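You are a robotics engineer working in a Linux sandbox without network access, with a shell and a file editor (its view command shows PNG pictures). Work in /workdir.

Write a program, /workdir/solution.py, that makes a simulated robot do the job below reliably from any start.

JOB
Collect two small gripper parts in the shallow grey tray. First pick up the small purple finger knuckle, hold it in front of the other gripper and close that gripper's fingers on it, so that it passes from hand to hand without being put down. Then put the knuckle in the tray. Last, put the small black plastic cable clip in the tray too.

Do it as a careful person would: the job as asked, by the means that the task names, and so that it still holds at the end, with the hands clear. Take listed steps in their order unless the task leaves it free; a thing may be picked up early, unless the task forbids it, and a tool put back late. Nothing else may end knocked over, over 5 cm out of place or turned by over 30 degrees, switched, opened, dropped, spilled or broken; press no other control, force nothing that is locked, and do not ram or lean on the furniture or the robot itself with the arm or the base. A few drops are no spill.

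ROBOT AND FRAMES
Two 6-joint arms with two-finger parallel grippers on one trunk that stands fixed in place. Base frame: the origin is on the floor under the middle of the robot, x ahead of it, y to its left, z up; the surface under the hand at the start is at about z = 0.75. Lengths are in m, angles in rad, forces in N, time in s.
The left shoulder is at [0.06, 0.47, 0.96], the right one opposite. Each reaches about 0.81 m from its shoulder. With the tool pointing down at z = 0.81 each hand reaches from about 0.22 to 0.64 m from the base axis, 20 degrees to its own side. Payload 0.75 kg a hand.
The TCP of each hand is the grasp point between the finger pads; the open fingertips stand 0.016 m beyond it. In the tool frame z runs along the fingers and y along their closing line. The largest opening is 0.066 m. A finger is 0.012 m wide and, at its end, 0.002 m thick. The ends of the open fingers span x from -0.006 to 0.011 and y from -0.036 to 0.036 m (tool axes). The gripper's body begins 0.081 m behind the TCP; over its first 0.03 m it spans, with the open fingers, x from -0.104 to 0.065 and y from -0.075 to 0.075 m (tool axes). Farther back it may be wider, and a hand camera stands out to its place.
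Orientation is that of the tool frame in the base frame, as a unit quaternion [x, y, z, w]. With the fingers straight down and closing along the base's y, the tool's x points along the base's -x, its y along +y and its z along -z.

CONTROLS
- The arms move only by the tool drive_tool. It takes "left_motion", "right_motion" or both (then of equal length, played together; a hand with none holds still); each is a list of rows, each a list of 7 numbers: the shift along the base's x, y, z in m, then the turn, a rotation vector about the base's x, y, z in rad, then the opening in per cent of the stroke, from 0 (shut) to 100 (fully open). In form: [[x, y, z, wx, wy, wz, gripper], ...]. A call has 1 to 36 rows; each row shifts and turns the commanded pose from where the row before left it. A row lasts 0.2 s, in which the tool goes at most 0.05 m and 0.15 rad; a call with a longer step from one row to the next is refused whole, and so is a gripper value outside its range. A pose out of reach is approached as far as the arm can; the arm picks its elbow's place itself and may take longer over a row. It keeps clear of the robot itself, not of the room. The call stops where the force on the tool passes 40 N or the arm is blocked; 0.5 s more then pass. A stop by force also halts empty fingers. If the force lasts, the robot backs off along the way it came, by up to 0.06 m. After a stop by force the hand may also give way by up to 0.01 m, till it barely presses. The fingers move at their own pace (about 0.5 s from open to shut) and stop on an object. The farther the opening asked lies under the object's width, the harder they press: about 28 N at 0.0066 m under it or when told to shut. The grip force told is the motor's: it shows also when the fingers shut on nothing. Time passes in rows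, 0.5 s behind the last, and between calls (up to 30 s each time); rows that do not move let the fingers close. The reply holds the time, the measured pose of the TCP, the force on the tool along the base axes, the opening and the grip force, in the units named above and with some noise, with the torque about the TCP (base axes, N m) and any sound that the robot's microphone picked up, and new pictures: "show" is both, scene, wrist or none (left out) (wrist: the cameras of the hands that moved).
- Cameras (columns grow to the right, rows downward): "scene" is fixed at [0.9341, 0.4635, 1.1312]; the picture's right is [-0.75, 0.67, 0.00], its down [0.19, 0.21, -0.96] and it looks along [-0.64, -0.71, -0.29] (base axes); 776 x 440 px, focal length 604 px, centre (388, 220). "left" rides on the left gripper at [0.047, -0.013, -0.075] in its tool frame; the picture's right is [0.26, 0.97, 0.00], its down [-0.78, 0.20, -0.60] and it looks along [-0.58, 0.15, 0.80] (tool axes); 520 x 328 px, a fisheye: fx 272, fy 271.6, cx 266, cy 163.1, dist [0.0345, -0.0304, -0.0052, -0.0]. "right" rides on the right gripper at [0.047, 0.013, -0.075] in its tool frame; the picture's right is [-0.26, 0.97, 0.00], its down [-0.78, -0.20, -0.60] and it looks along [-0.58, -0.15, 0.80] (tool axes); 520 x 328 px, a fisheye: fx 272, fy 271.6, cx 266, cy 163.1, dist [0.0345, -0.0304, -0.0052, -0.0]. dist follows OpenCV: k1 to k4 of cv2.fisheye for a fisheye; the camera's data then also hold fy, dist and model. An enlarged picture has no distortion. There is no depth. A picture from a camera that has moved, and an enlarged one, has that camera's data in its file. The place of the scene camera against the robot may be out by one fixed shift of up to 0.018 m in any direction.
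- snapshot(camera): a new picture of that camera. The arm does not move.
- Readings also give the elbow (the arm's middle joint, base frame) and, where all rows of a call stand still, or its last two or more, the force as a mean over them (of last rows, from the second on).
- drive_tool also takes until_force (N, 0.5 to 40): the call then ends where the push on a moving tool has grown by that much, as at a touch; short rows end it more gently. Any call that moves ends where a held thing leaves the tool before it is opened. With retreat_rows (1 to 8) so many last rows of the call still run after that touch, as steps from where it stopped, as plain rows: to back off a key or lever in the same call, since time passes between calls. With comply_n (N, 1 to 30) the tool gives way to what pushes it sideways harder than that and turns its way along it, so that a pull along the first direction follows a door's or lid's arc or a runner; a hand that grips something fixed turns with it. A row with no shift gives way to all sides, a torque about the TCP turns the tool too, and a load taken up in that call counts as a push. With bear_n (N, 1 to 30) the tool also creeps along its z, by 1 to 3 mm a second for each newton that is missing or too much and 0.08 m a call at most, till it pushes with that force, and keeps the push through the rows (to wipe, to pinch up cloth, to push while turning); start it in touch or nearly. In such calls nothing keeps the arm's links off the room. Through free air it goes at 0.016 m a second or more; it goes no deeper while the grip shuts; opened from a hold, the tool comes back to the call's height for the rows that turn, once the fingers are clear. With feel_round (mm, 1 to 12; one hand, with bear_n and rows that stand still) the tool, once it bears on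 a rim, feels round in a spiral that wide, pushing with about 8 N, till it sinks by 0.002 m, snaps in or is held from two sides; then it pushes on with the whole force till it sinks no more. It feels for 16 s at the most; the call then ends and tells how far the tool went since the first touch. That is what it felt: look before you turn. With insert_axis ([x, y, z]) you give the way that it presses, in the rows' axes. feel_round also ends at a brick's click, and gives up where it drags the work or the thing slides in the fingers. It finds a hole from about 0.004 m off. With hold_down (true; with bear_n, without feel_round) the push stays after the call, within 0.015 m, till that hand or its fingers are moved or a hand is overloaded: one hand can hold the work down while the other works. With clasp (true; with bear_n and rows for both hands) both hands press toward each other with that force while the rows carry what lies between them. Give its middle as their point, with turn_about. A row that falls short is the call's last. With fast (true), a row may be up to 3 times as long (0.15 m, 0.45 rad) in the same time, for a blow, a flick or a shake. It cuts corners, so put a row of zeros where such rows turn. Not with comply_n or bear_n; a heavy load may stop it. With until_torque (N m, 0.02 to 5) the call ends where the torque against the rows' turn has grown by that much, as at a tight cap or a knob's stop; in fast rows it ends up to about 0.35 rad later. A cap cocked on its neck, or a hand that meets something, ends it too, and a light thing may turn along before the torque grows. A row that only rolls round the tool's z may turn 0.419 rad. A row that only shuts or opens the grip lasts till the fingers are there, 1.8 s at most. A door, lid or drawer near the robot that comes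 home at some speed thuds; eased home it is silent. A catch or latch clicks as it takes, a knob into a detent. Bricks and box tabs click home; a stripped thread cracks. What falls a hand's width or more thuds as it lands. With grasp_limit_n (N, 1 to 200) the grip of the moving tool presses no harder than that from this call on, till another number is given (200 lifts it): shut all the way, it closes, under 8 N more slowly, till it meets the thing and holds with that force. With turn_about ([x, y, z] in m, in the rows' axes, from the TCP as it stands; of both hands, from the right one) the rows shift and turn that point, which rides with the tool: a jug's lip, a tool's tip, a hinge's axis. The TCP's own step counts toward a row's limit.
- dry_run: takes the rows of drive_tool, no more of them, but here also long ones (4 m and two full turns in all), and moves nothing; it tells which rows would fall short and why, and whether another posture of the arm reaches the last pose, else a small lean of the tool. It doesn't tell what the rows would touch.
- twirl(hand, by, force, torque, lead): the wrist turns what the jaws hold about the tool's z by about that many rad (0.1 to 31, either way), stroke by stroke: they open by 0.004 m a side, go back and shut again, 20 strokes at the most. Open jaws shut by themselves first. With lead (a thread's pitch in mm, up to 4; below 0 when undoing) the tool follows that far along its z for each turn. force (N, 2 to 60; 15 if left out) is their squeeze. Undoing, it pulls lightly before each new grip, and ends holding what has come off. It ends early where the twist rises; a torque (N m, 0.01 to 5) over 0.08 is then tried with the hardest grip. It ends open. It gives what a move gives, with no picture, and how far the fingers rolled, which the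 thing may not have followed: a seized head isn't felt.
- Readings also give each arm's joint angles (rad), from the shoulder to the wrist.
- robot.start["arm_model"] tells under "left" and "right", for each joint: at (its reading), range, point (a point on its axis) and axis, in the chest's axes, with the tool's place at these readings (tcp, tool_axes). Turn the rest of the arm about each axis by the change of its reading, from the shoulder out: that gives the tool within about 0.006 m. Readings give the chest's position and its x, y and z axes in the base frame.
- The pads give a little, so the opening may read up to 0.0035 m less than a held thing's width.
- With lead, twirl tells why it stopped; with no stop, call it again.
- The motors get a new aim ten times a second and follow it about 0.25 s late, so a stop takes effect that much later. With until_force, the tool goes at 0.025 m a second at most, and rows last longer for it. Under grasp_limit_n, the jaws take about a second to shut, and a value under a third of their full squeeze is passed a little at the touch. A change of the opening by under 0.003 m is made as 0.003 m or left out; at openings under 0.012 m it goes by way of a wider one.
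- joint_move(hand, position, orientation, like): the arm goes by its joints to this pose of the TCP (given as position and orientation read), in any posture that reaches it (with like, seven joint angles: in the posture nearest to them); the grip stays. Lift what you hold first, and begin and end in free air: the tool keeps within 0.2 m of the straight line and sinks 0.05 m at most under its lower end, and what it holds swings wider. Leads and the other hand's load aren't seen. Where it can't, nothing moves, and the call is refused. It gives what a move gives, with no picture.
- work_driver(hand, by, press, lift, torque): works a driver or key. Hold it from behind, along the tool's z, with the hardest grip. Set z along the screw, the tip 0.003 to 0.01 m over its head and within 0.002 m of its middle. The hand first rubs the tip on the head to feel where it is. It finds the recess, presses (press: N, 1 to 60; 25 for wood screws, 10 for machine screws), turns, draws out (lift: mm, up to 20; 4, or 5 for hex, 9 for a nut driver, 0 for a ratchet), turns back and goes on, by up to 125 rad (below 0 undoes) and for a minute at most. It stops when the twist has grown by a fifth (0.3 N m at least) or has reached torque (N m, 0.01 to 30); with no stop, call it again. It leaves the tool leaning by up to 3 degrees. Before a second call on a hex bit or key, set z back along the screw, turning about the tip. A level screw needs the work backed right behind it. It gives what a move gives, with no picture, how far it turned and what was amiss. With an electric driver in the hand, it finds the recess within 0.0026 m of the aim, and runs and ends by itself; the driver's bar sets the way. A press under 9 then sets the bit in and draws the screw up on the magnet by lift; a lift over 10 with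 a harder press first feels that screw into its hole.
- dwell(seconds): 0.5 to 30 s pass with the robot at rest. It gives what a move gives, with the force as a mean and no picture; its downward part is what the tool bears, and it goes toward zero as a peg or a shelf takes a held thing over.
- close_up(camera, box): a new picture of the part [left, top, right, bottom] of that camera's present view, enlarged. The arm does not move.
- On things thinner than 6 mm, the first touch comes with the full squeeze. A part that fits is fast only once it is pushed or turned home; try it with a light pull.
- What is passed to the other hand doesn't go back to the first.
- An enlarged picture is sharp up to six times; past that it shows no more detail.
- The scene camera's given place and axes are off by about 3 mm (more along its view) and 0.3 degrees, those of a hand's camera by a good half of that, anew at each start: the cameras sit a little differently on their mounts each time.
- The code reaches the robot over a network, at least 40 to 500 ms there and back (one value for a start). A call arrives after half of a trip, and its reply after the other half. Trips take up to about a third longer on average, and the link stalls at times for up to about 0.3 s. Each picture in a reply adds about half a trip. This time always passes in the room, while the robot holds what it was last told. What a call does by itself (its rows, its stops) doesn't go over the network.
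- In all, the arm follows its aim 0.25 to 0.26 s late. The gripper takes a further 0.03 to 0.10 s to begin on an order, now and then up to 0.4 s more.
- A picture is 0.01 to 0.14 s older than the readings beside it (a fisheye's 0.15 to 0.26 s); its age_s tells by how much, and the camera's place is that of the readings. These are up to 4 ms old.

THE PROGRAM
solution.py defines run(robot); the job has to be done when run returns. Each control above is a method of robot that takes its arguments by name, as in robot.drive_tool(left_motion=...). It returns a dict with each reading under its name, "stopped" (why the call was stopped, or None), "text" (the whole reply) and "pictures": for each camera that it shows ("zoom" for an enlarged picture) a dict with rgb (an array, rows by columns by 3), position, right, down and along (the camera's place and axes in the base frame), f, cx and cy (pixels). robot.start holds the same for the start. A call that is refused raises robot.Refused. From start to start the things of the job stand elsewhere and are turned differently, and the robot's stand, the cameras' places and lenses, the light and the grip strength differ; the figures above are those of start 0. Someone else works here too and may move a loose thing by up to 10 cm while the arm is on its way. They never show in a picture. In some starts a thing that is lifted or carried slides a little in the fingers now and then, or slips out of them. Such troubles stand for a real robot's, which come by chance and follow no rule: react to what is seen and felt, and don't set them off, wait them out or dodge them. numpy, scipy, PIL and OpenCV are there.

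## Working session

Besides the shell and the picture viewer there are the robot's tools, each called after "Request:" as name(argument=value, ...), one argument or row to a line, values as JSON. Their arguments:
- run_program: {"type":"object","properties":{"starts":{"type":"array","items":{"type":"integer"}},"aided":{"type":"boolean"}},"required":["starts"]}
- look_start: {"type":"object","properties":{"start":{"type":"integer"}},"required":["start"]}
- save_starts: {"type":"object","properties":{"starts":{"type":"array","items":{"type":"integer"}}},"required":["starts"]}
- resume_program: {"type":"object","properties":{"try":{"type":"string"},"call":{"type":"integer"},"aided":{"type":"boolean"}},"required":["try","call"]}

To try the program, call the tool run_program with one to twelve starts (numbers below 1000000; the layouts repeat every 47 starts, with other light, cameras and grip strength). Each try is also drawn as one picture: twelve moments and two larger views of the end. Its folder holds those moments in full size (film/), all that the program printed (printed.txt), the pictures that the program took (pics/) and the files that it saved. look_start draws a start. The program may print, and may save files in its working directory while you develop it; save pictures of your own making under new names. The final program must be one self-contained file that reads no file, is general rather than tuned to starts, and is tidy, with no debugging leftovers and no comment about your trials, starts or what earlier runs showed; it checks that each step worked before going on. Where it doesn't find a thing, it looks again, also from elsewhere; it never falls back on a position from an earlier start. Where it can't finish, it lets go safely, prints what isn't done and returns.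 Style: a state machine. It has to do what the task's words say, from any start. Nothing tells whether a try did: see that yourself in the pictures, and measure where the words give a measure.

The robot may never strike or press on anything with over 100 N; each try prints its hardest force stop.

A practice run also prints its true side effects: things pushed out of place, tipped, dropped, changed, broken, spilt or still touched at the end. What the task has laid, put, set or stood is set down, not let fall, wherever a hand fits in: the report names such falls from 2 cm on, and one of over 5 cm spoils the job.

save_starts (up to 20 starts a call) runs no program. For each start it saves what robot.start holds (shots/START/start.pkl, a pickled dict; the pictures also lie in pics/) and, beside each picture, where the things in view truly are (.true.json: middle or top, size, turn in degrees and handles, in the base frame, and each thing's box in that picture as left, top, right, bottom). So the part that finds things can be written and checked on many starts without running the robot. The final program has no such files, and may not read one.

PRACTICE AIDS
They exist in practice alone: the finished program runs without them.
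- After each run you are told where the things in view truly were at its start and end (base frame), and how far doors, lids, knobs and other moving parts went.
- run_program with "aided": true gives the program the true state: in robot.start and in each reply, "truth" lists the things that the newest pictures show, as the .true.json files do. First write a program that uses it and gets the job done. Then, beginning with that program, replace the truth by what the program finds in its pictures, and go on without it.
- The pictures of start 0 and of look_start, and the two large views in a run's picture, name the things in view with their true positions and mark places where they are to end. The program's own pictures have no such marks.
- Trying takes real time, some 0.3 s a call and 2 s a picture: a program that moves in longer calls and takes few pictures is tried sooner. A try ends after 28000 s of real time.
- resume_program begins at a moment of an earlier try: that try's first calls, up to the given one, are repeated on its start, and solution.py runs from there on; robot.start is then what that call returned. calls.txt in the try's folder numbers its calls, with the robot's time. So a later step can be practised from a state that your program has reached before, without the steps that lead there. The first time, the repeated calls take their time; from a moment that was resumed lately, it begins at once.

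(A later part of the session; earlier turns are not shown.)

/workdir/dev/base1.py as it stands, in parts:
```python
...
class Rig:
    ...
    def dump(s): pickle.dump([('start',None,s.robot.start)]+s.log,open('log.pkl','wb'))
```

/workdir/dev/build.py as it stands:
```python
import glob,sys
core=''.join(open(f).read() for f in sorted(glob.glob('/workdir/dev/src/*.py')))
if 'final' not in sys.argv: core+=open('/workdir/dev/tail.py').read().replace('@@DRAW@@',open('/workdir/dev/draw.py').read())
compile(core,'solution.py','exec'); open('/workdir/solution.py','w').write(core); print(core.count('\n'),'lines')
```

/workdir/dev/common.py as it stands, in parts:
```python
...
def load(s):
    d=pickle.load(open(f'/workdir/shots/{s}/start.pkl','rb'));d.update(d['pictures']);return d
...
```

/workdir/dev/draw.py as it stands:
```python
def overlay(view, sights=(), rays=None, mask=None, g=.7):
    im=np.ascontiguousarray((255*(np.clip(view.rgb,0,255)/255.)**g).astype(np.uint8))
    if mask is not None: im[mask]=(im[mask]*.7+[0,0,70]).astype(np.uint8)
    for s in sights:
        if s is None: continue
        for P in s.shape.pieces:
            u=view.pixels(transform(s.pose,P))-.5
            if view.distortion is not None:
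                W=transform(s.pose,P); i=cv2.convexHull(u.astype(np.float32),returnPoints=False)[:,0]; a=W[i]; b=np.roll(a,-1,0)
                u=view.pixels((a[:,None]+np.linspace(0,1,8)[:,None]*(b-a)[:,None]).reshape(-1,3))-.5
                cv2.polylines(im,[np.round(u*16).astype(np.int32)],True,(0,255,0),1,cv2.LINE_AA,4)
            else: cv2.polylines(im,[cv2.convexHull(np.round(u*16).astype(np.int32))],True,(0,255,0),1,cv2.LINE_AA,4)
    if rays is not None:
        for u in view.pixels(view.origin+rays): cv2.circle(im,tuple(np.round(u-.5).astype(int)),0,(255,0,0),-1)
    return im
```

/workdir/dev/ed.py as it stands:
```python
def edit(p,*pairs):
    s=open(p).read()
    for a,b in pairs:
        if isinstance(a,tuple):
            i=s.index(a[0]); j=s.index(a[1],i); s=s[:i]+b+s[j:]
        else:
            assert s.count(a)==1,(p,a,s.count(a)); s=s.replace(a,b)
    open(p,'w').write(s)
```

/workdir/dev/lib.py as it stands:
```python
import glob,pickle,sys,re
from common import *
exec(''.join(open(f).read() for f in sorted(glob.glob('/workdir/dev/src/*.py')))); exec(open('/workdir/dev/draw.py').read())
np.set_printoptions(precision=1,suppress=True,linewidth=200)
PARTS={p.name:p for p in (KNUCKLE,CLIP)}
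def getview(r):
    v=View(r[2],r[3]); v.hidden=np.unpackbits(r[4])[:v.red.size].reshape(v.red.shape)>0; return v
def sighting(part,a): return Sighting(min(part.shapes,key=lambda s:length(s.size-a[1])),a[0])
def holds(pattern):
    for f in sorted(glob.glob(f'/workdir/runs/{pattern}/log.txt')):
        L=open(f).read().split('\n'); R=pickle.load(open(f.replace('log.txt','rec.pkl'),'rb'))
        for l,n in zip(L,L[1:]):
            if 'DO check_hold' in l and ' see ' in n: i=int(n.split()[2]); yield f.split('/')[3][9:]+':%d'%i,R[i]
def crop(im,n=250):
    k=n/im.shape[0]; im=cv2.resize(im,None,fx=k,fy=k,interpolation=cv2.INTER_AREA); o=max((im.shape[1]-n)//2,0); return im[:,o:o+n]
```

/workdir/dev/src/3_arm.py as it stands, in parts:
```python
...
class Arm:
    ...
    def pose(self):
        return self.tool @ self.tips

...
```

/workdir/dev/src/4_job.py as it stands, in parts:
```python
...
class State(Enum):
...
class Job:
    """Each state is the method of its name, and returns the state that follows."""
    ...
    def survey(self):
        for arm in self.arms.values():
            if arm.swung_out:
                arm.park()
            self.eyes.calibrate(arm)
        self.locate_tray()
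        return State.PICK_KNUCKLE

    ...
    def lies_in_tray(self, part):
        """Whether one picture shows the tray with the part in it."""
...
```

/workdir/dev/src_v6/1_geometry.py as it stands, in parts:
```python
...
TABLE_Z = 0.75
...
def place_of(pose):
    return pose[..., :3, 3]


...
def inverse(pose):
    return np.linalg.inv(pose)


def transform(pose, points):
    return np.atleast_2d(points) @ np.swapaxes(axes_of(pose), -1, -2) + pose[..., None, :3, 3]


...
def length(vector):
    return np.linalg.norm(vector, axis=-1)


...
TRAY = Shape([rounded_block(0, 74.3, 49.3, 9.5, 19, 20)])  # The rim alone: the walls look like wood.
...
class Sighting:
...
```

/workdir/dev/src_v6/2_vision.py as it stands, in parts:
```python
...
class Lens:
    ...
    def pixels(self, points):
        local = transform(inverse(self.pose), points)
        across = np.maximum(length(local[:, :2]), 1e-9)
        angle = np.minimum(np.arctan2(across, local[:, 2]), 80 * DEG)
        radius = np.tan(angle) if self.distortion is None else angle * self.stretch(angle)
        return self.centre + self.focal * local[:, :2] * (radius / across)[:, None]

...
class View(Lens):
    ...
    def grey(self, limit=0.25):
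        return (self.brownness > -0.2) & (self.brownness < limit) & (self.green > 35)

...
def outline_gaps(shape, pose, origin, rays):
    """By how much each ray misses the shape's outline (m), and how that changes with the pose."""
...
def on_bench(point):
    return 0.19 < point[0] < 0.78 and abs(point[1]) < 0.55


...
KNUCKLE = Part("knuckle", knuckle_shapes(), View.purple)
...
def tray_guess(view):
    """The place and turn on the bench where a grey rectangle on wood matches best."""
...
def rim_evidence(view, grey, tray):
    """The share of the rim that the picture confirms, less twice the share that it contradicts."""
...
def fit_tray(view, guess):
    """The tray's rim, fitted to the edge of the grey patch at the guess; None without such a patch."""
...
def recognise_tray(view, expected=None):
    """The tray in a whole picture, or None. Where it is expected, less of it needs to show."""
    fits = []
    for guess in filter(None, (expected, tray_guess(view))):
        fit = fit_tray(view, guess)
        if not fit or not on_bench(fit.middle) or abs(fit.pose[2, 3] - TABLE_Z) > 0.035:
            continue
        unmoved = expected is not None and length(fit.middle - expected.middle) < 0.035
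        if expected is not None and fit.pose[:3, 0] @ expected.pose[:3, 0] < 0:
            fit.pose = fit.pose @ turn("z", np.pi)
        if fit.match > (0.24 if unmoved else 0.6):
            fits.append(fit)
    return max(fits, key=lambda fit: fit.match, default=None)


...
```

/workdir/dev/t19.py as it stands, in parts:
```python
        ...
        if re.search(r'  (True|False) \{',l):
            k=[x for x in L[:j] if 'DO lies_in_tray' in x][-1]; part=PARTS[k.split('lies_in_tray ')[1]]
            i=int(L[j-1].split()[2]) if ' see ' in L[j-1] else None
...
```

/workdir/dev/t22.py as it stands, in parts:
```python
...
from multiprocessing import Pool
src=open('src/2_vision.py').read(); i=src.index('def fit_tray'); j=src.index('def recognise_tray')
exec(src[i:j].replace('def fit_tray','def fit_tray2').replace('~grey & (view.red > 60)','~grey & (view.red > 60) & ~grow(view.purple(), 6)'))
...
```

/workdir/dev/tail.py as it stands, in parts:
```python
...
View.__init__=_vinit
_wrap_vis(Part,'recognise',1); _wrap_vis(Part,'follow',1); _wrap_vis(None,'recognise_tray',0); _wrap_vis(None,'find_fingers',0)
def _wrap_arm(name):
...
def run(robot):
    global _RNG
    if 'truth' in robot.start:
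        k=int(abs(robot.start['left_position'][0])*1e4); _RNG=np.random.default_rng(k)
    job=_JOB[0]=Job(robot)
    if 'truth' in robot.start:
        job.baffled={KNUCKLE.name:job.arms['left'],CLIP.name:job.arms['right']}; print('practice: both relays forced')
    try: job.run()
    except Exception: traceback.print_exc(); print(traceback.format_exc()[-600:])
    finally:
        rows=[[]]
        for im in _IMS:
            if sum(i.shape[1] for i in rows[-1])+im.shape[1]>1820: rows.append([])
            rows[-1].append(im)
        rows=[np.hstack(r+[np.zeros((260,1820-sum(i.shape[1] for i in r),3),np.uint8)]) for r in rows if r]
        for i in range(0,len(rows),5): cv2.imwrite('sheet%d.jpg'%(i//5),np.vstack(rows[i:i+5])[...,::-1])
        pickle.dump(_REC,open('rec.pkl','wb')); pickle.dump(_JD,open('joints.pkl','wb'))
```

View /workdir/view/tray30.png

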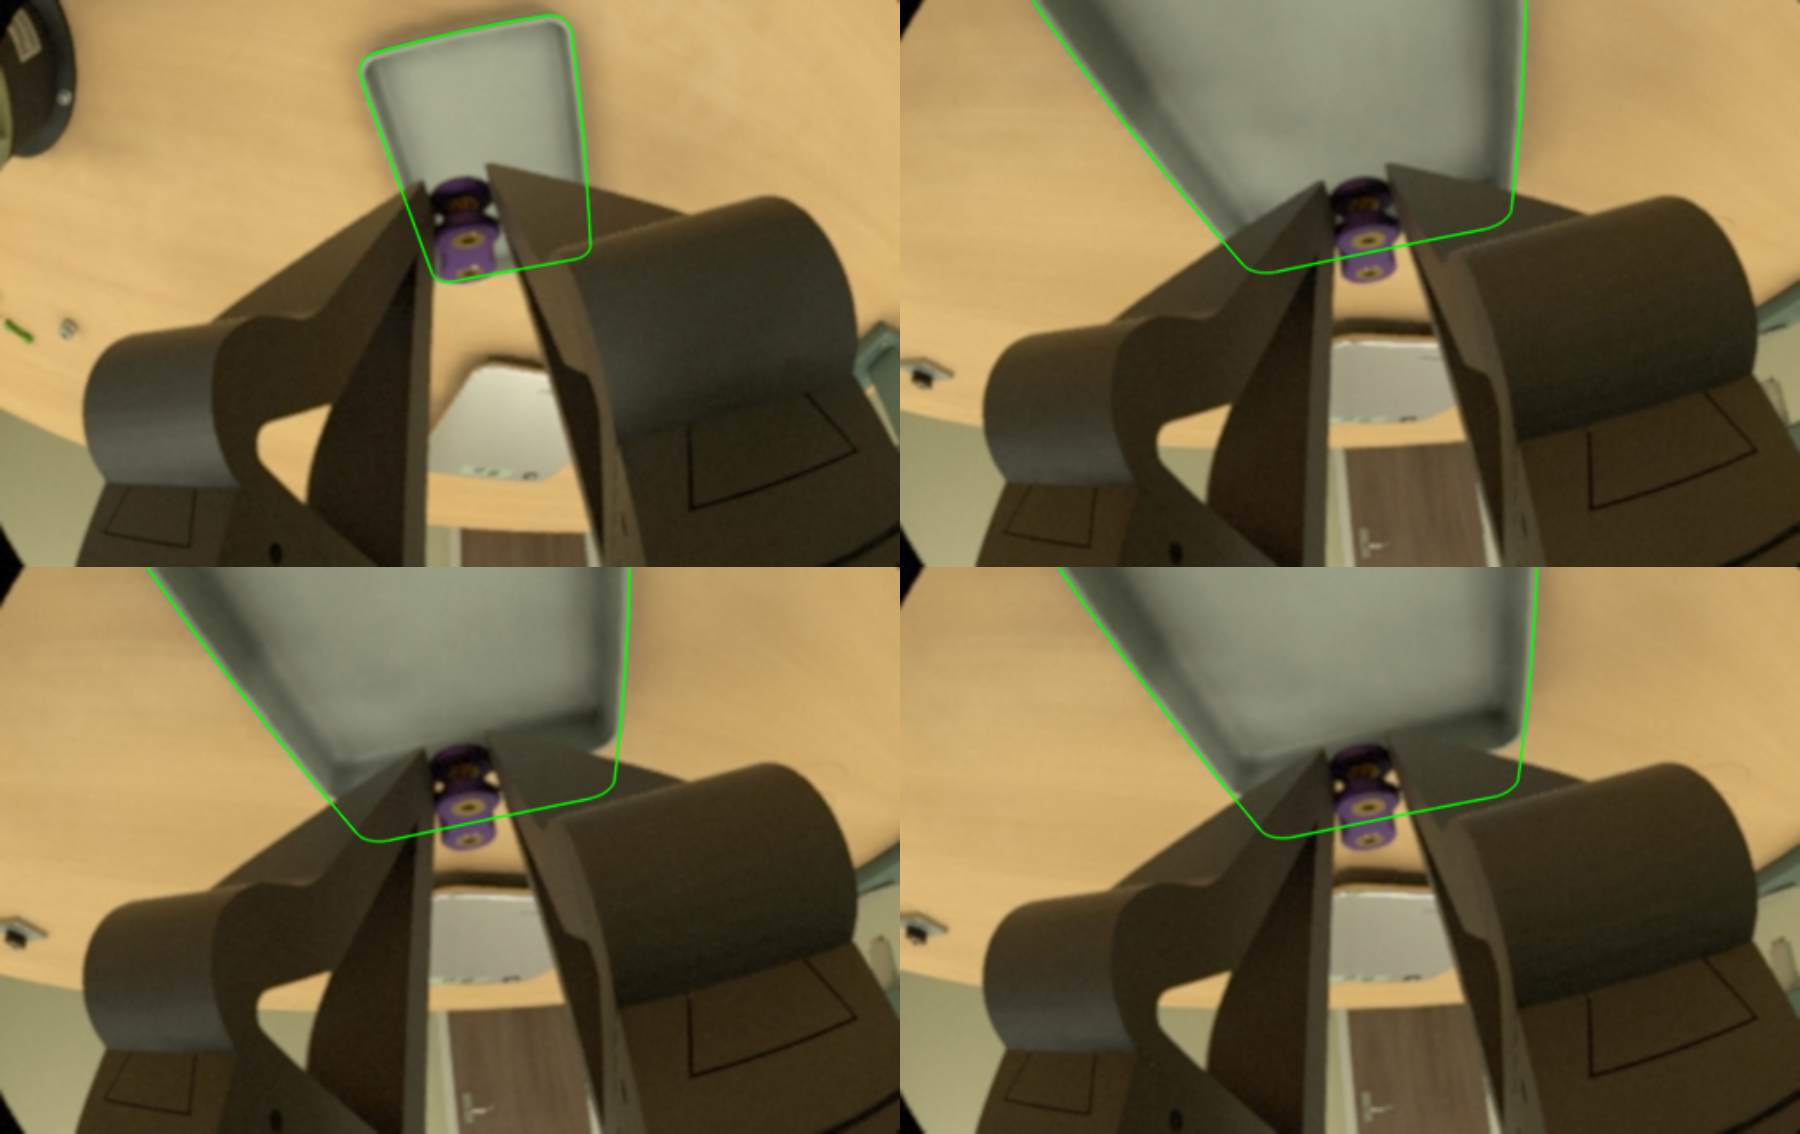

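```bash
cd /workdir/dev; cat > t27.py <<'EOF'
from lib import *
import os
cases=[]
for f in sorted(glob.glob('/workdir/runs/*/log.txt')):
    run=f.split('/')[3]
    if int(run[:3])<11 or not os.path.exists(f.replace('log.txt','rec.pkl')): continue
    L=open(f).read().split('\n'); R=pickle.load(open(f.replace('log.txt','rec.pkl'),'rb'))
    first=None
    for l in L:
        if 'STATE' in l or 'DO lies_in_tray' in l: first=None; placing='STATE place' in l
        if placing and 'recognise_tray' in l and ' see ' in l:
            i=int(l.split()[2]); r=R[i]
            if r[2].get('model')!='fisheye' or r[6] is None and first is None: continue
            if first is None: first=r[6]; cases.append((run,i,'high',r,r[5][0][0]))
            else: cases.append((run,i,'low',r,first))
pickle.dump(cases,open('/tmp/traycases.pkl','wb'))
print(len(cases),sum(c[2]=='low' for c in cases))
D=[]
for run,i,k,r,first in cases:
    if k=='low' and r[6] is not None:
        d=place_of(inverse(first)@r[6])*1000; D.append(d)
        if length(d[:2])>6: print(run,i,d)
D=np.array(D); print(np.percentile(abs(D),[50,90,99],axis=0))
EOF
python t27.py
```

```text
282 157
011_start104 15 [10.2 -2.2  1.9]
011_start104 16 [ 9.3 -2.3  2.9]
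011_start121 16 [-6.  -7.6  3.6]
011_start121 17 [-6.4 -7.1  2.9]
011_start121 27 [-3.4 -5.3  1.2]
011_start121 28 [-3.5 -5.1  1.2]
012_start29 27 [-3.  23.1 -1.6]
012_start29 28 [-1.7 23.8  1.4]
012_start29 38 [-5.9 15.3 -2.1]
012_start29 39 [-5.6 15.2  0.4]
012_start32 24 [ 6.7 -5.4  0.8]
012_start32 25 [ 6.7 -5.8  1.6]
012_start32 35 [ 6.4 -3.6  3.3]
012_start32 36 [ 5.7 -3.4  4.8]
012_start32 65 [ 5.7 -5.5  6.5]
012_start32 66 [ 4.9 -5.6  7.2]
012_start33 28 [-6.3  1.2 -1.2]
012_start33 29 [-6.8  0.4 -1.1]
013_start38 16 [-6.   3.9  1.9]
013_start38 17 [-6.1  3.8  1.8]
013_start41 21 [1.1 7.2 0.2]
013_start41 22 [0.6 7.4 0. ]
013_start45 21 [-9.8 -3.5 -0.4]
013_start45 22 [-8.6 -5.2  3.2]
014_start46 29 [18.3 -7.9  2.5]
014_start46 30 [17.7 -8.1  3.1]
015_start170 18 [-3.2 23.   1.5]
015_start170 19 [-1.6 22.6  3.5]
015_start170 28 [-1.9 15.2  1.8]
015_start170 29 [-1.6 15.3  2.9]
015_start173 17 [ 7.1 -2.  -3.1]
015_start173 18 [ 6.7 -1.7 -2.3]
015_start173 26 [ 4.9 -4.8  6.3]
015_start173 27 [ 5.2 -5.9  6.7]
015_start179 15 [-8.1  5.   1.6]
015_start179 16 [-8.   4.8  1.6]
015_start182 17 [4.3 5.3 0.6]
015_start182 18 [3.6 5.  0.5]
016_start150 16 [-4.8  4.6 -2.4]
016_start150 17 [-5.3  4.4 -1.8]
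016_start150 27 [-5.7  3.3 -1.1]
016_start152 14 [ 3.1 22.3  3. ]
016_start152 15 [ 4.3 22.4  2.9]
016_start152 32 [-3.2  5.1  1. ]
016_start153 16 [ -3.3 -11.2   3.7]
016_start153 17 [ -3.2 -11.3   3.7]
016_start153 26 [-2.9 -7.8  1. ]
016_start153 27 [-3.2 -7.7  1.5]
016_start167 14 [4.1 5.3 0. ]
016_start167 15 [ 2.9  5.5 -0.5]
016_start187 15 [18.  -7.8  2.2]
016_start187 16 [15.1 -7.5  1.5]
016_start187 30 [11.9 -5.6  2.8]
016_start187 31 [11.6 -5.6  3.6]
024_start34682 14 [32.  -0.5  1.2]
025_start184 14 [9.2 0.4 2. ]
025_start184 15 [ 8.6 -0.2  1.5]
025_start34682 15 [31.7 -0.1  2. ]
025_start4743 15 [ 7.3 -0.3  0.5]
025_start4743 16 [ 7.2 -0.3  0.2]
027_start30 19 [11.4 -1.9  1.5]
027_start30 20 [32.3 -1.6  1.1]
027_start30 21 [32.4 -1.3  1.2]
[[ 3.3  2.   1.5]
 [ 8.6  7.7  3.1]
 [32.1 23.   6.6]]
```

```bash
cd /workdir/dev; cat > t28.py <<'EOF'
from lib import *
cases=pickle.load(open('/tmp/traycases.pkl','rb'))
want=sys.argv[1:]
ims=[]
for run,i,k,r,first in cases:
    if f'{run}:{i}' in want:
        v=getview(r); exp=Sighting(TRAY,r[5][0][0])
        fit=recognise_tray(v,exp)
        im=overlay(v,[fit],mask=v.hidden)
        u=v.pixels(transform(exp.pose,TRAY.points)); 
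        for p in u: cv2.circle(im,tuple(p.astype(int)),1,(255,0,0),-1)
        cv2.putText(im,'%s:%d %s %.2f'%(run,i,k,fit.match if fit else -1),(3,320),0,.5,(0,255,255),1); ims.append(im)
while len(ims)%3: ims.append(ims[0]*0)
cv2.imwrite('/workdir/view/trays.png',np.vstack([np.hstack(ims[i:i+3]) for i in range(0,len(ims),3)])[...,::-1])
EOF
python t28.py 012_start29:26 012_start29:27 014_start46:28 014_start46:29 016_start152:13 016_start152:14 024_start34682:13 024_start34682:14 025_start184:14 011_start104:15 027_start30:19 027_start30:20
```

```text
(no output)
```

View /workdir/view/trays.png

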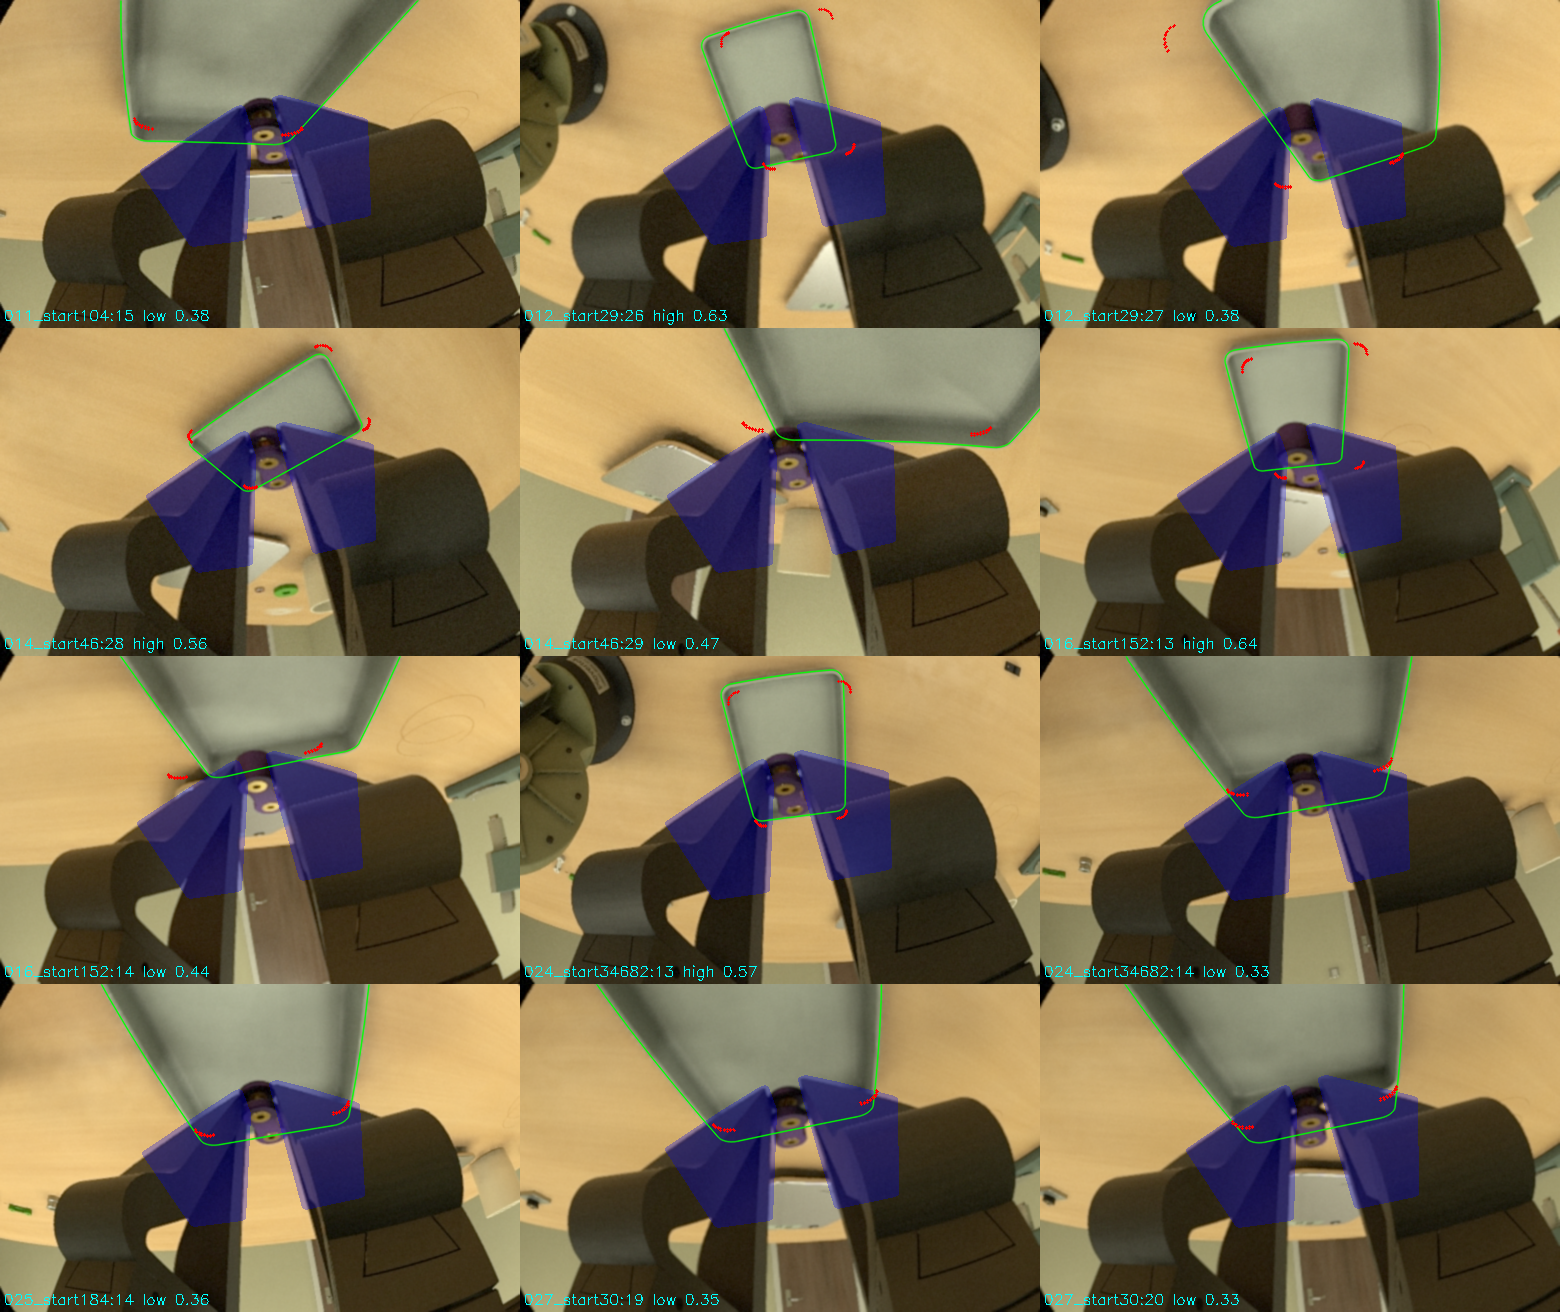

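```bash
cd /workdir/dev; cat > t29.py <<'EOF'
from lib import *
cases=pickle.load(open('/tmp/traycases.pkl','rb'))
want=sys.argv[1:]
ims=[]
orig=fit_outline
for run,i,k,r,first in cases:
    if f'{run}:{i}' in want:
        v=getview(r); exp=Sighting(TRAY,r[5][0][0])
        got=[]
        def spy(view,rays,guess,slack,rounds=24):
            f=orig(view,rays,guess,slack,rounds); got.append((rays,guess,f)); return f
        fit_outline=spy
        best=recognise_tray(v,exp)
        print(run,i)
        for rays,guess,f in got:
            gaps,sl=outline_gaps(TRAY,f.pose,v.origin,rays)
            print('  guess',place_of(inverse(exp.pose)@guess.pose)*1000,'fit',place_of(inverse(exp.pose)@f.pose)*1000,'m %.2f'%f.match,'ev %.2f'%rim_evidence(v,v.grey(.25)&~v.hidden,f),len(rays),'outliers',np.sum(abs(gaps)>2e-3))
        print('  best',place_of(inverse(exp.pose)@best.pose)*1000,best.match)
        ims.append(cv2.resize(overlay(v,[got[0][2]],rays=got[0][0]),None,fx=1.7,fy=1.7,interpolation=cv2.INTER_NEAREST))
while len(ims)%2: ims.append(ims[0]*0)
cv2.imwrite('/workdir/view/trays.png',np.vstack([np.hstack(ims[i:i+2]) for i in range(0,len(ims),2)])[...,::-1])
EOF
python t29.py 024_start34682:14 025_start184:14 027_start30:19 027_start30:20
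```

```text
024_start34682 14
  best [32.  -0.5  1.2] 0.3333333333333333Traceback (most recent call last):
  File "/workdir/dev/t29.py", line 19, in <module>
    ims.append(cv2.resize(overlay(v,[got[0][2]],rays=got[0][0]),None,fx=1.7,fy=1.7,interpolation=cv2.INTER_NEAREST))
                                     ~~~^^^
IndexError: list index out of range
```

```bash
cd /workdir/dev; sed -i 's/^        fit_outline=spy/        import lib; lib.fit_outline=spy/' t29.py; python t29.py 024_start34682:14 025_start184:14 027_start30:19 027_start30:20
```

```text
024_start34682 14
  guess [0. 0. 0.] fit [-2.7 -0.4  1.4] m 0.99 ev 0.32 122 outliers 0
  guess [42.  -1.2  2.6] fit [32.  -0.5  1.2] m 0.97 ev 0.34 122 outliers 1
  best [32.  -0.5  1.2] 0.3333333333333333
025_start184 14
  guess [0. 0. 0.] fit [-0.3  0.5  1.8] m 0.99 ev 0.35 123 outliers 0
  guess [8.9 0.5 3.8] fit [9.2 0.4 2. ] m 0.99 ev 0.36 123 outliers 0
  best [9.2 0.4 2. ] 0.3611111111111111
027_start30 19
  guess [0. 0. 0.] fit [ 1.3 -1.9  1.6] m 0.99 ev 0.34 236 outliers 0
  guess [13.3 -2.6  3.9] fit [11.4 -1.9  1.5] m 0.99 ev 0.35 236 outliers 0
  best [11.4 -1.9  1.5] 0.35185185185185186
027_start30 20
  guess [0. 0. 0.] fit [-9.3  0.4  0. ] m 0.99 ev 0.30 235 outliers 0
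  guess [23.5  0.4  2.9] fit [20.9  0.4 -0.2] m 0.95 ev 0.33 235 outliers 5
  best [20.9  0.4 -0.2] 0.33333333333333337
```

```bash
cd /workdir/dev; cat > t30.py <<'EOF'
from lib import *
import os
out=[]
for f in sorted(glob.glob('/workdir/runs/*/rec.pkl')):
    run=f.split('/')[3]
    if int(run[:3])<11: continue
    R=pickle.load(open(f,'rb'))
    for i,r in enumerate(R):
        if r[0]!='recognise_tray' or not r[5] or r[5][0] is None: continue
        v=getview(r); exp=Sighting(TRAY,r[5][0][0]); res=[]
        for guess in exp,tray_guess(v):
            fit=fit_tray(v,guess)
            if not fit or not on_bench(fit.middle) or abs(fit.pose[2,3]-TABLE_Z)>.035: res.append(None); continue
            res.append((fit.match,transform(inverse(exp.pose),fit.middle)[0]-TRAY.middle))
        out.append((run,i,r[2].get('model')=='fisheye',res))
pickle.dump(out,open('/tmp/trayfits.pkl','wb')); print(len(out))
EOF
timeout 570 python t30.py; cat > t31.py <<'EOF'
import pickle,numpy as np
np.set_printoptions(precision=0,suppress=True)
out=pickle.load(open('/tmp/trayfits.pkl','rb'))
L=np.linalg.norm
ok=lambda f:f is not None and f[0]>(0.24 if L(f[1])<.035 else .6)
for run,i,fish,(a,b) in out:
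    if ok(b) and (not ok(a) or (b[0]>a[0] and L(a[1]-b[1])>.003)):
        print(run,i,'hand' if fish else 'scene','exp',a and ('%.2f'%a[0],a[1]*1000),'fresh','%.2f'%b[0],b[1]*1000)
print('lowest accepted', sorted(round(a[0],2) for _,_,_,(a,b) in out if ok(a))[:30])
print('none',[(run,i,a and round(a[0],2)) for run,i,_,(a,b) in out if not ok(a) and not ok(b)])
EOF
python t31.py
```

```text
549
013_start45 22 hand exp ('0.45', array([ 0., -2.,  1.])) fresh 0.46 [ 3. -2.  4.]
024_start34682 14 hand exp ('0.32', array([-3., -0.,  1.])) fresh 0.33 [32. -1.  1.]
025_start184 14 hand exp ('0.35', array([-0.,  0.,  2.])) fresh 0.36 [9. 0. 2.]
025_start34682 15 hand exp ('0.34', array([-0.,  0.,  2.])) fresh 0.36 [32. -0.  2.]
025_start4743 15 hand exp ('0.32', array([ 0., -0.,  1.])) fresh 0.34 [ 7. -0.  1.]
027_start30 19 hand exp ('0.34', array([ 1., -2.,  2.])) fresh 0.35 [12. -2.  1.]
027_start30 20 hand exp ('0.30', array([-9.,  0.,  0.])) fresh 0.33 [21.  0. -0.]
lowest accepted [np.float64(0.29), np.float64(0.29), np.float64(0.3), np.float64(0.3), np.float64(0.31), np.float64(0.31), np.float64(0.31), np.float64(0.32), np.float64(0.32), np.float64(0.32), np.float64(0.32), np.float64(0.32), np.float64(0.32), np.float64(0.32), np.float64(0.33), np.float64(0.33), np.float64(0.33), np.float64(0.34), np.float64(0.34), np.float64(0.34), np.float64(0.34), np.float64(0.34), np.float64(0.34), np.float64(0.34), np.float64(0.34), np.float64(0.34), np.float64(0.35), np.float64(0.35), np.float64(0.36), np.float64(0.36)]
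none [('016_start152', 24, np.float64(0.23))]
```

```bash
cd /workdir/dev; cat > /tmp/e.py <<'EOF'
from ed import edit
edit('src/2_vision.py',
("unmoved = expected is not None and length","unmoved = guess is expected and length"))
EOF
PYTHONPATH=. python /tmp/e.py; python t29.py 024_start34682:14 025_start184:14 027_start30:19 | grep best; sed -n '/^def recognise_tray/,/^def find_f/p' src/2_vision.py; sed -n 60,76p ../runs/025_start4743/calls.txt
```

```text
  best [-2.7 -0.4  1.4] 0.32407407407407407
  best [-0.3  0.5  1.8] 0.35185185185185186
  best [ 1.3 -1.9  1.6] 0.3425925925925926
def recognise_tray(view, expected=None):
    """The tray in a whole picture, or None. Where it is expected, less of it needs to show."""
    fits = []
    for guess in filter(None, (expected, tray_guess(view))):
        fit = fit_tray(view, guess)
        if not fit or not on_bench(fit.middle) or abs(fit.pose[2, 3] - TABLE_Z) > 0.035:
            continue
        unmoved = guess is expected and length(fit.middle - expected.middle) < 0.035
        if expected is not None and fit.pose[:3, 0] @ expected.pose[:3, 0] < 0:
            fit.pose = fit.pose @ turn("z", np.pi)
        if fit.match > (0.24 if unmoved else 0.6):
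            fits.append(fit)
    return max(fits, key=lambda fit: fit.match, default=None)


def find_fingers(view, expected, gap):
60 116.0 s snapshot
61 116.6 s close_up
62 117.6 s close_up
63 124.2 s drive_tool
64 126.0 s drive_tool
65 126.4 s close_up
66 129.2 s drive_tool
67 129.5 s close_up
68 131.2 s drive_tool
69 133.8 s drive_tool
70 135.5 s drive_tool
71 135.8 s snapshot
72 136.4 s close_up
73 137.3 s close_up
74 145.5 s drive_tool
75 145.8 s close_up
76 150.0 s drive_tool
```

```bash
cd /workdir/dev; python - <<'EOF'
import pickle,numpy as np
out=pickle.load(open('/tmp/trayfits.pkl','rb'))
d=sorted((round(float(np.linalg.norm(a[1]))*1000),run,i,fish,round(float(a[0]),2)) for run,i,fish,(a,b) in out if a)
print(d[-14:])
EOF
cat > /tmp/e.py <<'EOF'
from ed import edit
edit('tail.py',
("""    job=_JOB[0]=Job(robot)
""","""    resumed='scene' not in robot.start.get('pictures',{})
    if resumed:
        class Shim:
            def __getattr__(self,name): return getattr(robot,name)
        shim=Shim(); shots=[robot.snapshot(camera=c) for c in('scene','left','right')]
        shim.start={**robot.start,'pictures':{k:v for s in shots for k,v in s['pictures'].items()}}
    job=_JOB[0]=Job(shim if resumed else robot)
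    if resumed:
        job.survey(); job.passed=True; job.lies_in_tray(KNUCKLE); job.state=State.PICK_CLIP; print('practice: resumed at the clip')
"""))
EOF
PYTHONPATH=. python /tmp/e.py; python build.py
```

```text
[(22, '016_start152', 16, True, 1.0), (22, '016_start152', 27, True, 0.66), (22, '016_start152', 29, False, 1.0), (23, '015_start173', 16, True, 0.66), (23, '016_start152', 14, True, 0.44), (24, '012_start29', 27, True, 0.38), (24, '015_start170', 18, True, 0.39), (24, '016_start153', 15, True, 0.56), (24, '019_start61', 14, True, 0.75), (26, '012_start33', 20, True, 0.51), (29, '011_start121', 15, True, 0.6), (32, '025_start34682', 16, True, 0.34), (32, '027_start30', 22, True, 0.71), (33, '024_start34682', 15, True, 0.46)]
1455 lines
```

Request:
resume_program(
  try="025_start4743",
  call=70,
)

```text
start 4743: the program ran to its end; ended at 271 s after 70 calls; force stops 0; side effects: none; picture: runs/028_start4743/film.png
truly, at the start (base frame, m): small purple finger knuckle middle [0.47, -0.024, 0.756], turned 44.0 degrees; parts tray middle [0.636, -0.183, 0.76], turned -161.0 degrees; black cable clip middle [0.475, 0.029, 0.755], turned 100.0 degrees; large stepper motor shaft middle [0.346, -0.183, 0.809], turned to 0.0 degrees (shut 0.0, open 360.0); boom signal wire middle [0.585, -0.383, 0.98]; boom servo wire middle [0.597, -0.388, 0.966]; boom forearm middle [0.567, -0.458, 1.056], turned to 0.0 degrees (shut 0.0, open 25.0); large stepper motor middle [0.345, -0.179, 0.775], turned 110.0 degrees; boom video cable middle [0.631, -0.394, 0.98]; yellow motor strap middle [0.398, -0.188, 0.752], turned 63.0 degrees; boom upper link middle [0.562, -0.489, 0.987], turned to -0.0 degrees (shut 0.0, open 20.0); brown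 prototype board middle [0.4, -0.112, 0.752], turned 59.0 degrees; camera head middle [0.693, -0.314, 1.034], turned to 0.0 degrees (shut 0.0, open 40.0); camera head lead middle [0.676, -0.362, 1.01]; boom turntable middle [0.607, -0.399, 0.852], turned to -0.0 degrees (shut 0.0, open 20.0); lens focus ring middle [0.722, -0.277, 1.041], turned to 0.0 degrees (shut 0.0, open 120.0)
truly, at the end (base frame, m): small purple finger knuckle middle [0.658, -0.178, 0.76], turned 26.0 degrees; parts tray middle [0.638, -0.182, 0.76], turned -161.0 degrees; black cable clip middle [0.598, -0.207, 0.759], turned 24.0 degrees; large stepper motor shaft middle [0.346, -0.183, 0.809], turned to 0.0 degrees (shut 0.0, open 360.0); large stepper motor middle [0.345, -0.179, 0.775], turned 110.0 degrees; boom signal wire middle [0.585, -0.383, 0.98]; boom forearm middle [0.567, -0.458, 1.056], turned to 0.0 degrees (shut 0.0, open 25.0); boom servo wire middle [0.597, -0.388, 0.966]; yellow motor strap middle [0.398, -0.188, 0.752], turned 63.0 degrees; boom upper link middle [0.562, -0.489, 0.987], turned to -0.0 degrees (shut 0.0, open 20.0); boom video cable middle [0.631, -0.394, 0.98]; brown prototype board middle [0.4, -0.112, 0.752], turned 59.0 degrees; boom turntable middle [0.607, -0.399, 0.852], turned to -0.0 degrees (shut 0.0, open 20.0); camera head lead middle [0.676, -0.362, 1.01]; short grey cable middle [0.605, -0.461, 0.812]; camera head middle [0.693, -0.314, 1.034], turned to 0.0 degrees (shut 0.0, open 40.0)
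truly, parts that move: large stepper motor shaft turns from 0 (shut) to 360 (open) degrees: 0 at the start, 0 to 0 on the way, 0 at the end; boom forearm turns from 0 (shut) to 25 (open) degrees: 0 at the start, 0 to 0 on the way, 0 at the end; boom upper link turns from 0 (shut) to 20 (open) degrees: -0 at the start, -0 to -0 on the way, -0 at the end; camera head turns from 0 (shut) to 40 (open) degrees: 0 at the start, 0 to 0 on the way, 0 at the end; boom turntable turns from 0 (shut) to 20 (open) degrees: -0 at the start, -0 to -0 on the way, -0 at the end; lens focus ring turns from 0 (shut) to 120 (open) degrees: 0 at the start, 0 to 0 on the way, 0 at the end; press lever turns from 0 (shut) to 125 (open) degrees: -0 at the start, -0 to -0 on the way, -0 at the end
practice: resumed at the clip
place_clip: the part has slipped from the left hand
Done: the knuckle has passed from hand to hand, and it and the clip lie in the tray.
```

```bash
cd /workdir; sed -n '/STATE pick_clip/,$p' runs/028_start4743/log.txt | cut -c1-160 | head -70
```

```text
144.7 STATE pick_clip
144.7   see 4 recognise cable clip NONE (0.6s)
144.7   see 5 recognise cable clip m0.86 [508.2 120.  748.3] tilt 1 yaw 67 sh12 (0.2s)
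154.1   right move [ 300.8 -331.   980. ] tilt 0 err [-1.6  0.6  0.2] 0.2deg n 1 F [2.  2.2 0.4]
154.1   right travel [ 300.8 -331.   980. ] tilt 0 err [-1.6  0.6  0.2] 0.2deg n 1 F [2.  2.2 0.4]
161.2   left move [505.6 113.7 828.2] tilt 5 err [-0.5  0.3 -0.6] 0.2deg n 1 F [ 2.8 -2.3 -2. ]
161.2   left travel [505.6 113.7 828.2] tilt 5 err [-0.5  0.3 -0.6] 0.2deg n 1 F [ 2.8 -2.3 -2. ]
161.2   see 6 recognise cable clip m0.90 [517.  115.3 755.7] tilt 2 yaw 67 sh12 (0.2s)
161.2  DO take left cable clip   
164.4   left move [517.8 121.3 783.1] tilt 3 err [-1.1  2.1  0. ] 0.3deg n 1 F [-7.6  5.7 -2.6]
164.4   see 7 follow cable clip m0.96 [518.4 116.7 755.5] tilt 3 yaw 67 sh12 (0.1s)
169.5   left move [520.2 121.2 753. ] tilt 4 err [ 0.5 -1.   0.5] 0.4deg n 2 F [-6.5  4.9 -2.7]
169.5   see 8 follow cable clip m0.96 [519.5 116.9 755.3] tilt 2 yaw 67 sh12 (0.0s)
171.7   left grip 15 -> 15.0
173.3   left grip 0 -> 11.7
173.3    held [ 3.7 -0.2 -0.9] x [-100.     0.4   -1. ] None
176.0   left move [521.2 120.1 794.3] tilt 4 err [ 2.9 -1.5  0.6] 0.4deg n 1 F [ 1.9 -1.2 -1.9]
176.0 STATE place_clip
176.0  DO put_back left
183.5   left move [300.8 331.  980. ] tilt 0 err [-0.4  1.3  1. ] 0.3deg n 1 F [ 1.5 -0.3 -0.4]
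183.5   left travel [300.8 331.  980. ] tilt 0 err [-0.4  1.3  1. ] 0.3deg n 1 F [ 1.5 -0.3 -0.4]
190.9   left move [400.    0.  799.2] tilt 15 err [ 0.1 -0.2  3.1] 0.4deg n 1 F [ 5.7 -7.9 -1.5]
190.9   left travel [400.    0.  799.2] tilt 15 err [ 0.1 -0.2  3.1] 0.4deg n 1 F [ 5.7 -7.9 -1.5]
193.3   STOP stopped in row 5 (left hand): the held thing left the tool; the commanded pose is now the measured one | time_s: 193.3 left_position: [0.3978, 0.00
193.3   left move [400.    0.  759.2] tilt 15 err [-1.4  1.4 14.1] 0.1deg n 1 F [ 0.9 -0.7 -0.2]
193.3 !! put_back the part has slipped from the left hand
193.3 !! place_clip the part has slipped from the left hand
193.3 STATE recover
194.9   left grip 28 -> 27.9
197.5   left move [391.   12.  821.5] tilt 15 err [ 0.1 -0.5 -2.5] 0.3deg n 1 F [ 0.   0.8 -2.3]
200.0   left grip 66 -> 66.0
200.0 STATE pick_clip
200.0   see 9 recognise cable clip NONE (0.6s)
200.0   see 10 recognise cable clip NONE (0.6s)
200.0   see 11 recognise cable clip m0.88 [378.8  24.8 748.2] tilt 1 yaw -52 sh12 (0.2s)
210.2   left move [300.8 331.  980. ] tilt 0 err [-0.7  0.6 -0.6] 0.4deg n 1 F [ 1.4 -2.4 -0.2]
210.2   left travel [300.8 331.  980. ] tilt 0 err [-0.7  0.6 -0.6] 0.4deg n 1 F [ 1.4 -2.4 -0.2]
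217.1   right move [370.5  26.9 829. ] tilt 6 err [-0.3  0.8  1.4] 0.2deg n 1 F [10.7 17.1  1. ]
217.1   right travel [370.5  26.9 829. ] tilt 6 err [-0.3  0.8  1.4] 0.2deg n 1 F [10.7 17.1  1. ]
217.1   see 12 recognise cable clip m0.89 [388.8  18.8 755.2] tilt 0 yaw -50 sh12 (0.1s)
217.1  DO take right cable clip   
222.1   right move [391.6  11.8 783.1] tilt 7 err [-0.3 -0.1 -2.1] 0.4deg n 2 F [ 5.7  9.  -1. ]
222.1   see 13 follow cable clip m0.95 [387.5  18.3 754.4] tilt 1 yaw -50 sh12 (0.1s)
228.9   right move [390.4  14.9 752.4] tilt 7 err [ 0.9 -0.8  0.7] 0.4deg n 3 F [10.4 14.3 -1.1]
228.9   see 14 follow cable clip m0.94 [386.8  18.5 754.8] tilt 1 yaw -50 sh12 (0.0s)
231.0   right grip 15 -> 15.0
232.6   right grip 0 -> 11.7
232.6    held [ 6.   0.1 -1.4] x [-99.7   0.7  -7.1] None
235.3   right move [390.4  13.9 792.9] tilt 7 err [1.3 2.1 1. ] 0.1deg n 1 F [ 2.5  1.7 -1.7]
235.3 STATE place_clip
240.2   right travel [ 558.3 -220.5  926.6] tilt 10 err [0.5 4.2 0.9] 2.9deg n 1 F [16.4  7.6  4.7]
240.2  DO check_hold right cable clip
240.2   see 15 follow cable clip m0.95 [ 554.  -218.4  925.6] tilt 14 yaw 27 sh12 (0.0s)
240.2    held [5.5 0.4 1.2] x [-99.4   0.6 -10.8] 0.003193129919355803
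240.2   see 16 recognise_tray  m0.68 [ 637.1 -180.9  767.5] tilt 1 yaw 21 sh99 (0.1s)
246.8   right move [ 607.  -200.6  826.9] tilt 15 err [-0.8  0.7  0.6] 0.3deg n 2 F [ 5.5  3.1 -0.7]
246.8   see 17 recognise_tray  m0.42 [ 636.2 -180.6  768.6] tilt 1 yaw 21 sh99 (0.1s)
250.7   right move [ 606.2 -200.3  768.1] tilt 15 err [-2.1 -1.2  0.1] 0.4deg n 1 F [-9.7 -4.  -1.9]
252.1   right grip 26 -> 25.5
254.8   right move [ 604.7 -201.8  808.6] tilt 15 err [ 1.2  1.2 -1.6] 0.1deg n 1 F [19.  11.2 -1.1]
256.4   right grip 66 -> 65.7
256.4  DO lies_in_tray cable clip
260.9   right move [ 557.6 -220.4  926.6] tilt 10 err [-1.1  0.2  0.8] 0.2deg n 1 F [16.2  7.5  4.8]
260.9   right travel [ 557.6 -220.4  926.6] tilt 10 err [-1.1  0.2  0.8] 0.2deg n 1 F [16.2  7.5  4.8]
260.9   see 18 recognise_tray  m1.00 [ 636.9 -180.9  767.5] tilt 1 yaw 21 sh99 (0.1s)
260.9     True {'knuckle': array([21.4, -3. , 10.4]), 'cable clip': array([-47.6, -11.5,  10.2])}
260.9 STATE check
260.9  DO lies_in_tray knuckle
263.6   right travel [ 572.  -213.7  898.9] tilt 10 err [-2.2 -0.4 -3.3] 0.4deg n 1 F [ 0.1  0.1 -2.5]
263.6   see 19 recognise_tray  m1.00 [ 636.3 -180.9  767.9] tilt 1 yaw 21 sh99 (0.1s)
```

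```bash
cd /workdir; grep -l "slipped" runs/*/printed.txt | while read f; do echo "$f: $(grep -c 'practice drop' $f) practice; $(grep slipped $f | tr '\n' ';')"; done; echo; cat runs/*/printed.txt | grep -v "^practice\|^Done" | sed 's/[0-9.]* mm/N mm/' | sort | uniq -c | sort -rn | head -30
```

```text
runs/010_start64/printed.txt: 0 practice; place_clip: the part has slipped from the right hand;
runs/011_start99/printed.txt: 0 practice; place_clip: the part has slipped from the right hand;
runs/012_start29/printed.txt: 3 practice; place_knuckle: the part has slipped from the right hand;place_clip: the part has slipped from the right hand;
runs/012_start32/printed.txt: 3 practice; place_knuckle: the part has slipped from the right hand;place_clip: the part has slipped from the right hand;
runs/012_start33/printed.txt: 3 practice; hand_over: the part has slipped from the left hand;place_knuckle: the part has slipped from the right hand;place_clip: the part has slipped from the right hand;
runs/012_start35/printed.txt: 3 practice; place_knuckle: the part has slipped from the right hand;place_clip: the part has slipped from the right hand;pick_clip: the part has slipped from the right hand;
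runs/012_start36/printed.txt: 2 practice; place_knuckle: the part has slipped from the right hand;
runs/012_start37/printed.txt: 3 practice; place_knuckle: the part has slipped from the right hand;place_clip: the part has slipped from the right hand;
runs/013_start38/printed.txt: 1 practice; pick_clip: the part has slipped from the right hand;
runs/013_start39/printed.txt: 1 practice; pick_knuckle: the part has slipped from the left hand;
runs/013_start40/printed.txt: 1 practice; pick_knuckle: the part has slipped from the left hand;
runs/013_start41/printed.txt: 2 practice; pick_knuckle: the part has slipped from the left hand;pick_clip: the part has slipped from the right hand;
runs/013_start44/printed.txt: 3 practice; pick_knuckle: the part has slipped from the left hand;pick_clip: the part has slipped from the right hand;pick_clip: the part has slipped from the right hand;
runs/013_start45/printed.txt: 3 practice; pick_knuckle: the part has slipped from the left hand;pick_clip: the part has slipped from the right hand;pick_clip: the part has slipped from the right hand;
runs/027_start43/printed.txt: 0 practice; place_clip: the part has slipped from the right hand;
runs/028_start4743/printed.txt: 0 practice; place_clip: the part has slipped from the left hand;

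     25 pick_clip: the cable clip is no longer where it was
     19 right_gripper_width: 0.066
     19 right_elbow: [0.1211, -0.397, 1.251]
     19 left joints allow a turn about the tool's z of: [4.363, -1.571]
     19 chest position: [0.0, 0.0001, 0.9601]
     19 chest axes: [[1.0, 0.0, 0.0], [0.0, 1.0, 0.0], [0.0, 0.0, 1.0]]
     17 left_gripper_width: 0.066
     14 place_clip: practice: tray hidden
     12 right_joint angles: [0.873, 0.122, 0.0, 1.422, 0.003, 1.609, 0.874]
     12 pick_knuckle: the knuckle is nowhere to be seen
     11 left_finger_force: 0.0
     10 right_finger_force: 0.1
     10 pick_clip: the cable clip is nowhere to be seen
      9 right_orientation: [0.001, 1.0, -0.004, -0.004]
      8 place_knuckle: the tray does not keep its place
      8 place_clip: the part has slipped from the right hand
      7 right_joint angles: [0.874, 0.122, 0.0, 1.422, 0.003, 1.609, 0.874]
      7 right_finger_force: 0.0
      7 place_knuckle: practice: tray hidden
      7 pick_knuckle: the right hand cannot get at the knuckle
      7 pick_clip: the part has slipped from the right hand
      7 left_finger_force: 0.1
      7 left_elbow: [0.2079, 0.3393, 1.1929]
      6 right_orientation: [0.0, 1.0, -0.004, -0.004]
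      6 place_knuckle: the part has slipped from the right hand
      6 pick_clip: the right hand cannot get at the cable clip
      6 hand_over: practice: not seen
      5 right_position: [0.312, -0.1685, 1.0591]
      5 pick_knuckle: the part has slipped from the left hand
      5 pick_clip: the fingers closed to N mm, which is not the cable clip's width
```

```bash
cd /workdir; grep -c "nowhere\|cannot get at\|Not done" runs/*/printed.txt | grep -v ":0"; for r in 010_start64 011_start99; do grep -B8 -A2 "slipped" runs/$r/log.txt | head -14 | cut -c1-170; echo; done
```

```text
runs/008_start11/printed.txt:1
runs/009_start11/printed.txt:8
runs/012_start29/printed.txt:3
runs/012_start36/printed.txt:8
runs/013_start39/printed.txt:7
runs/013_start40/printed.txt:7
runs/013_start45/printed.txt:1
runs/014_start31/printed.txt:1
runs/014_start34/printed.txt:1
runs/014_start46/printed.txt:1
runs/018_start31415/printed.txt:1
runs/025_start4743/printed.txt:7
114.5   see 23 follow cable clip m0.96 [413.4 -23.8 753.1] tilt 4 yaw 116 sh12 (0.0s)
116.0   right grip 15 -> 15.0
117.2   right grip 0 -> 11.7
117.2    held [ 4.7 -0.  -2.2] x [-99.6   0.4   8.9] None
119.5   right move [412.9 -18.7 791.1] tilt 2 err [ 0.3  0.  -0.4] 0.4deg n 1 F [6.6 7.4 1.1]
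119.5 STATE place_clip
123.4   STOP stopped in row 14 (right hand): the held thing left the tool; the commanded pose is now the measured one | time_s: 123.4 left_position: [0.3042, 0.3294, 0.99
123.4   right travel [ 548.  -105.   859.7] tilt 20 err [-27.3  23.9  -9.9] 18.0deg n 1 F [-9.  -7.2 -2.1]
123.4 !! place_clip the part has slipped from the right hand
123.4 STATE recover
124.7   right grip 28 -> 28.1

111.5   see 19 follow cable clip m0.96 [421.5  12.4 753. ] tilt 1 yaw -7 sh12 (0.0s)
113.4   right grip 15 -> 15.0
115.0   right grip 0 -> 11.5
115.0    held [8.2 0.2 0.8] x [-96.6  -1.4  25.8] None
117.5   right move [429.3  13.5 796.1] tilt 16 err [-1.1 -0.5 -4.1] 0.4deg n 1 F [ 7.5 11.6 -1.2]
117.5 STATE place_clip
120.2   STOP stopped in row 7 (right hand): the held thing left the tool; the commanded pose is now the measured one | time_s: 120.2 left_position: [0.3043, 0.3305, 0.994
120.2   right travel [ 498.5 -112.1  871.1] tilt 10 err [-29.5  68.2 -20.2] 23.5deg n 1 F [ 9.4 11.2  2.6]
120.2 !! place_clip the part has slipped from the right hand
120.2 STATE recover
122.2   right grip 28 -> 28.2
```

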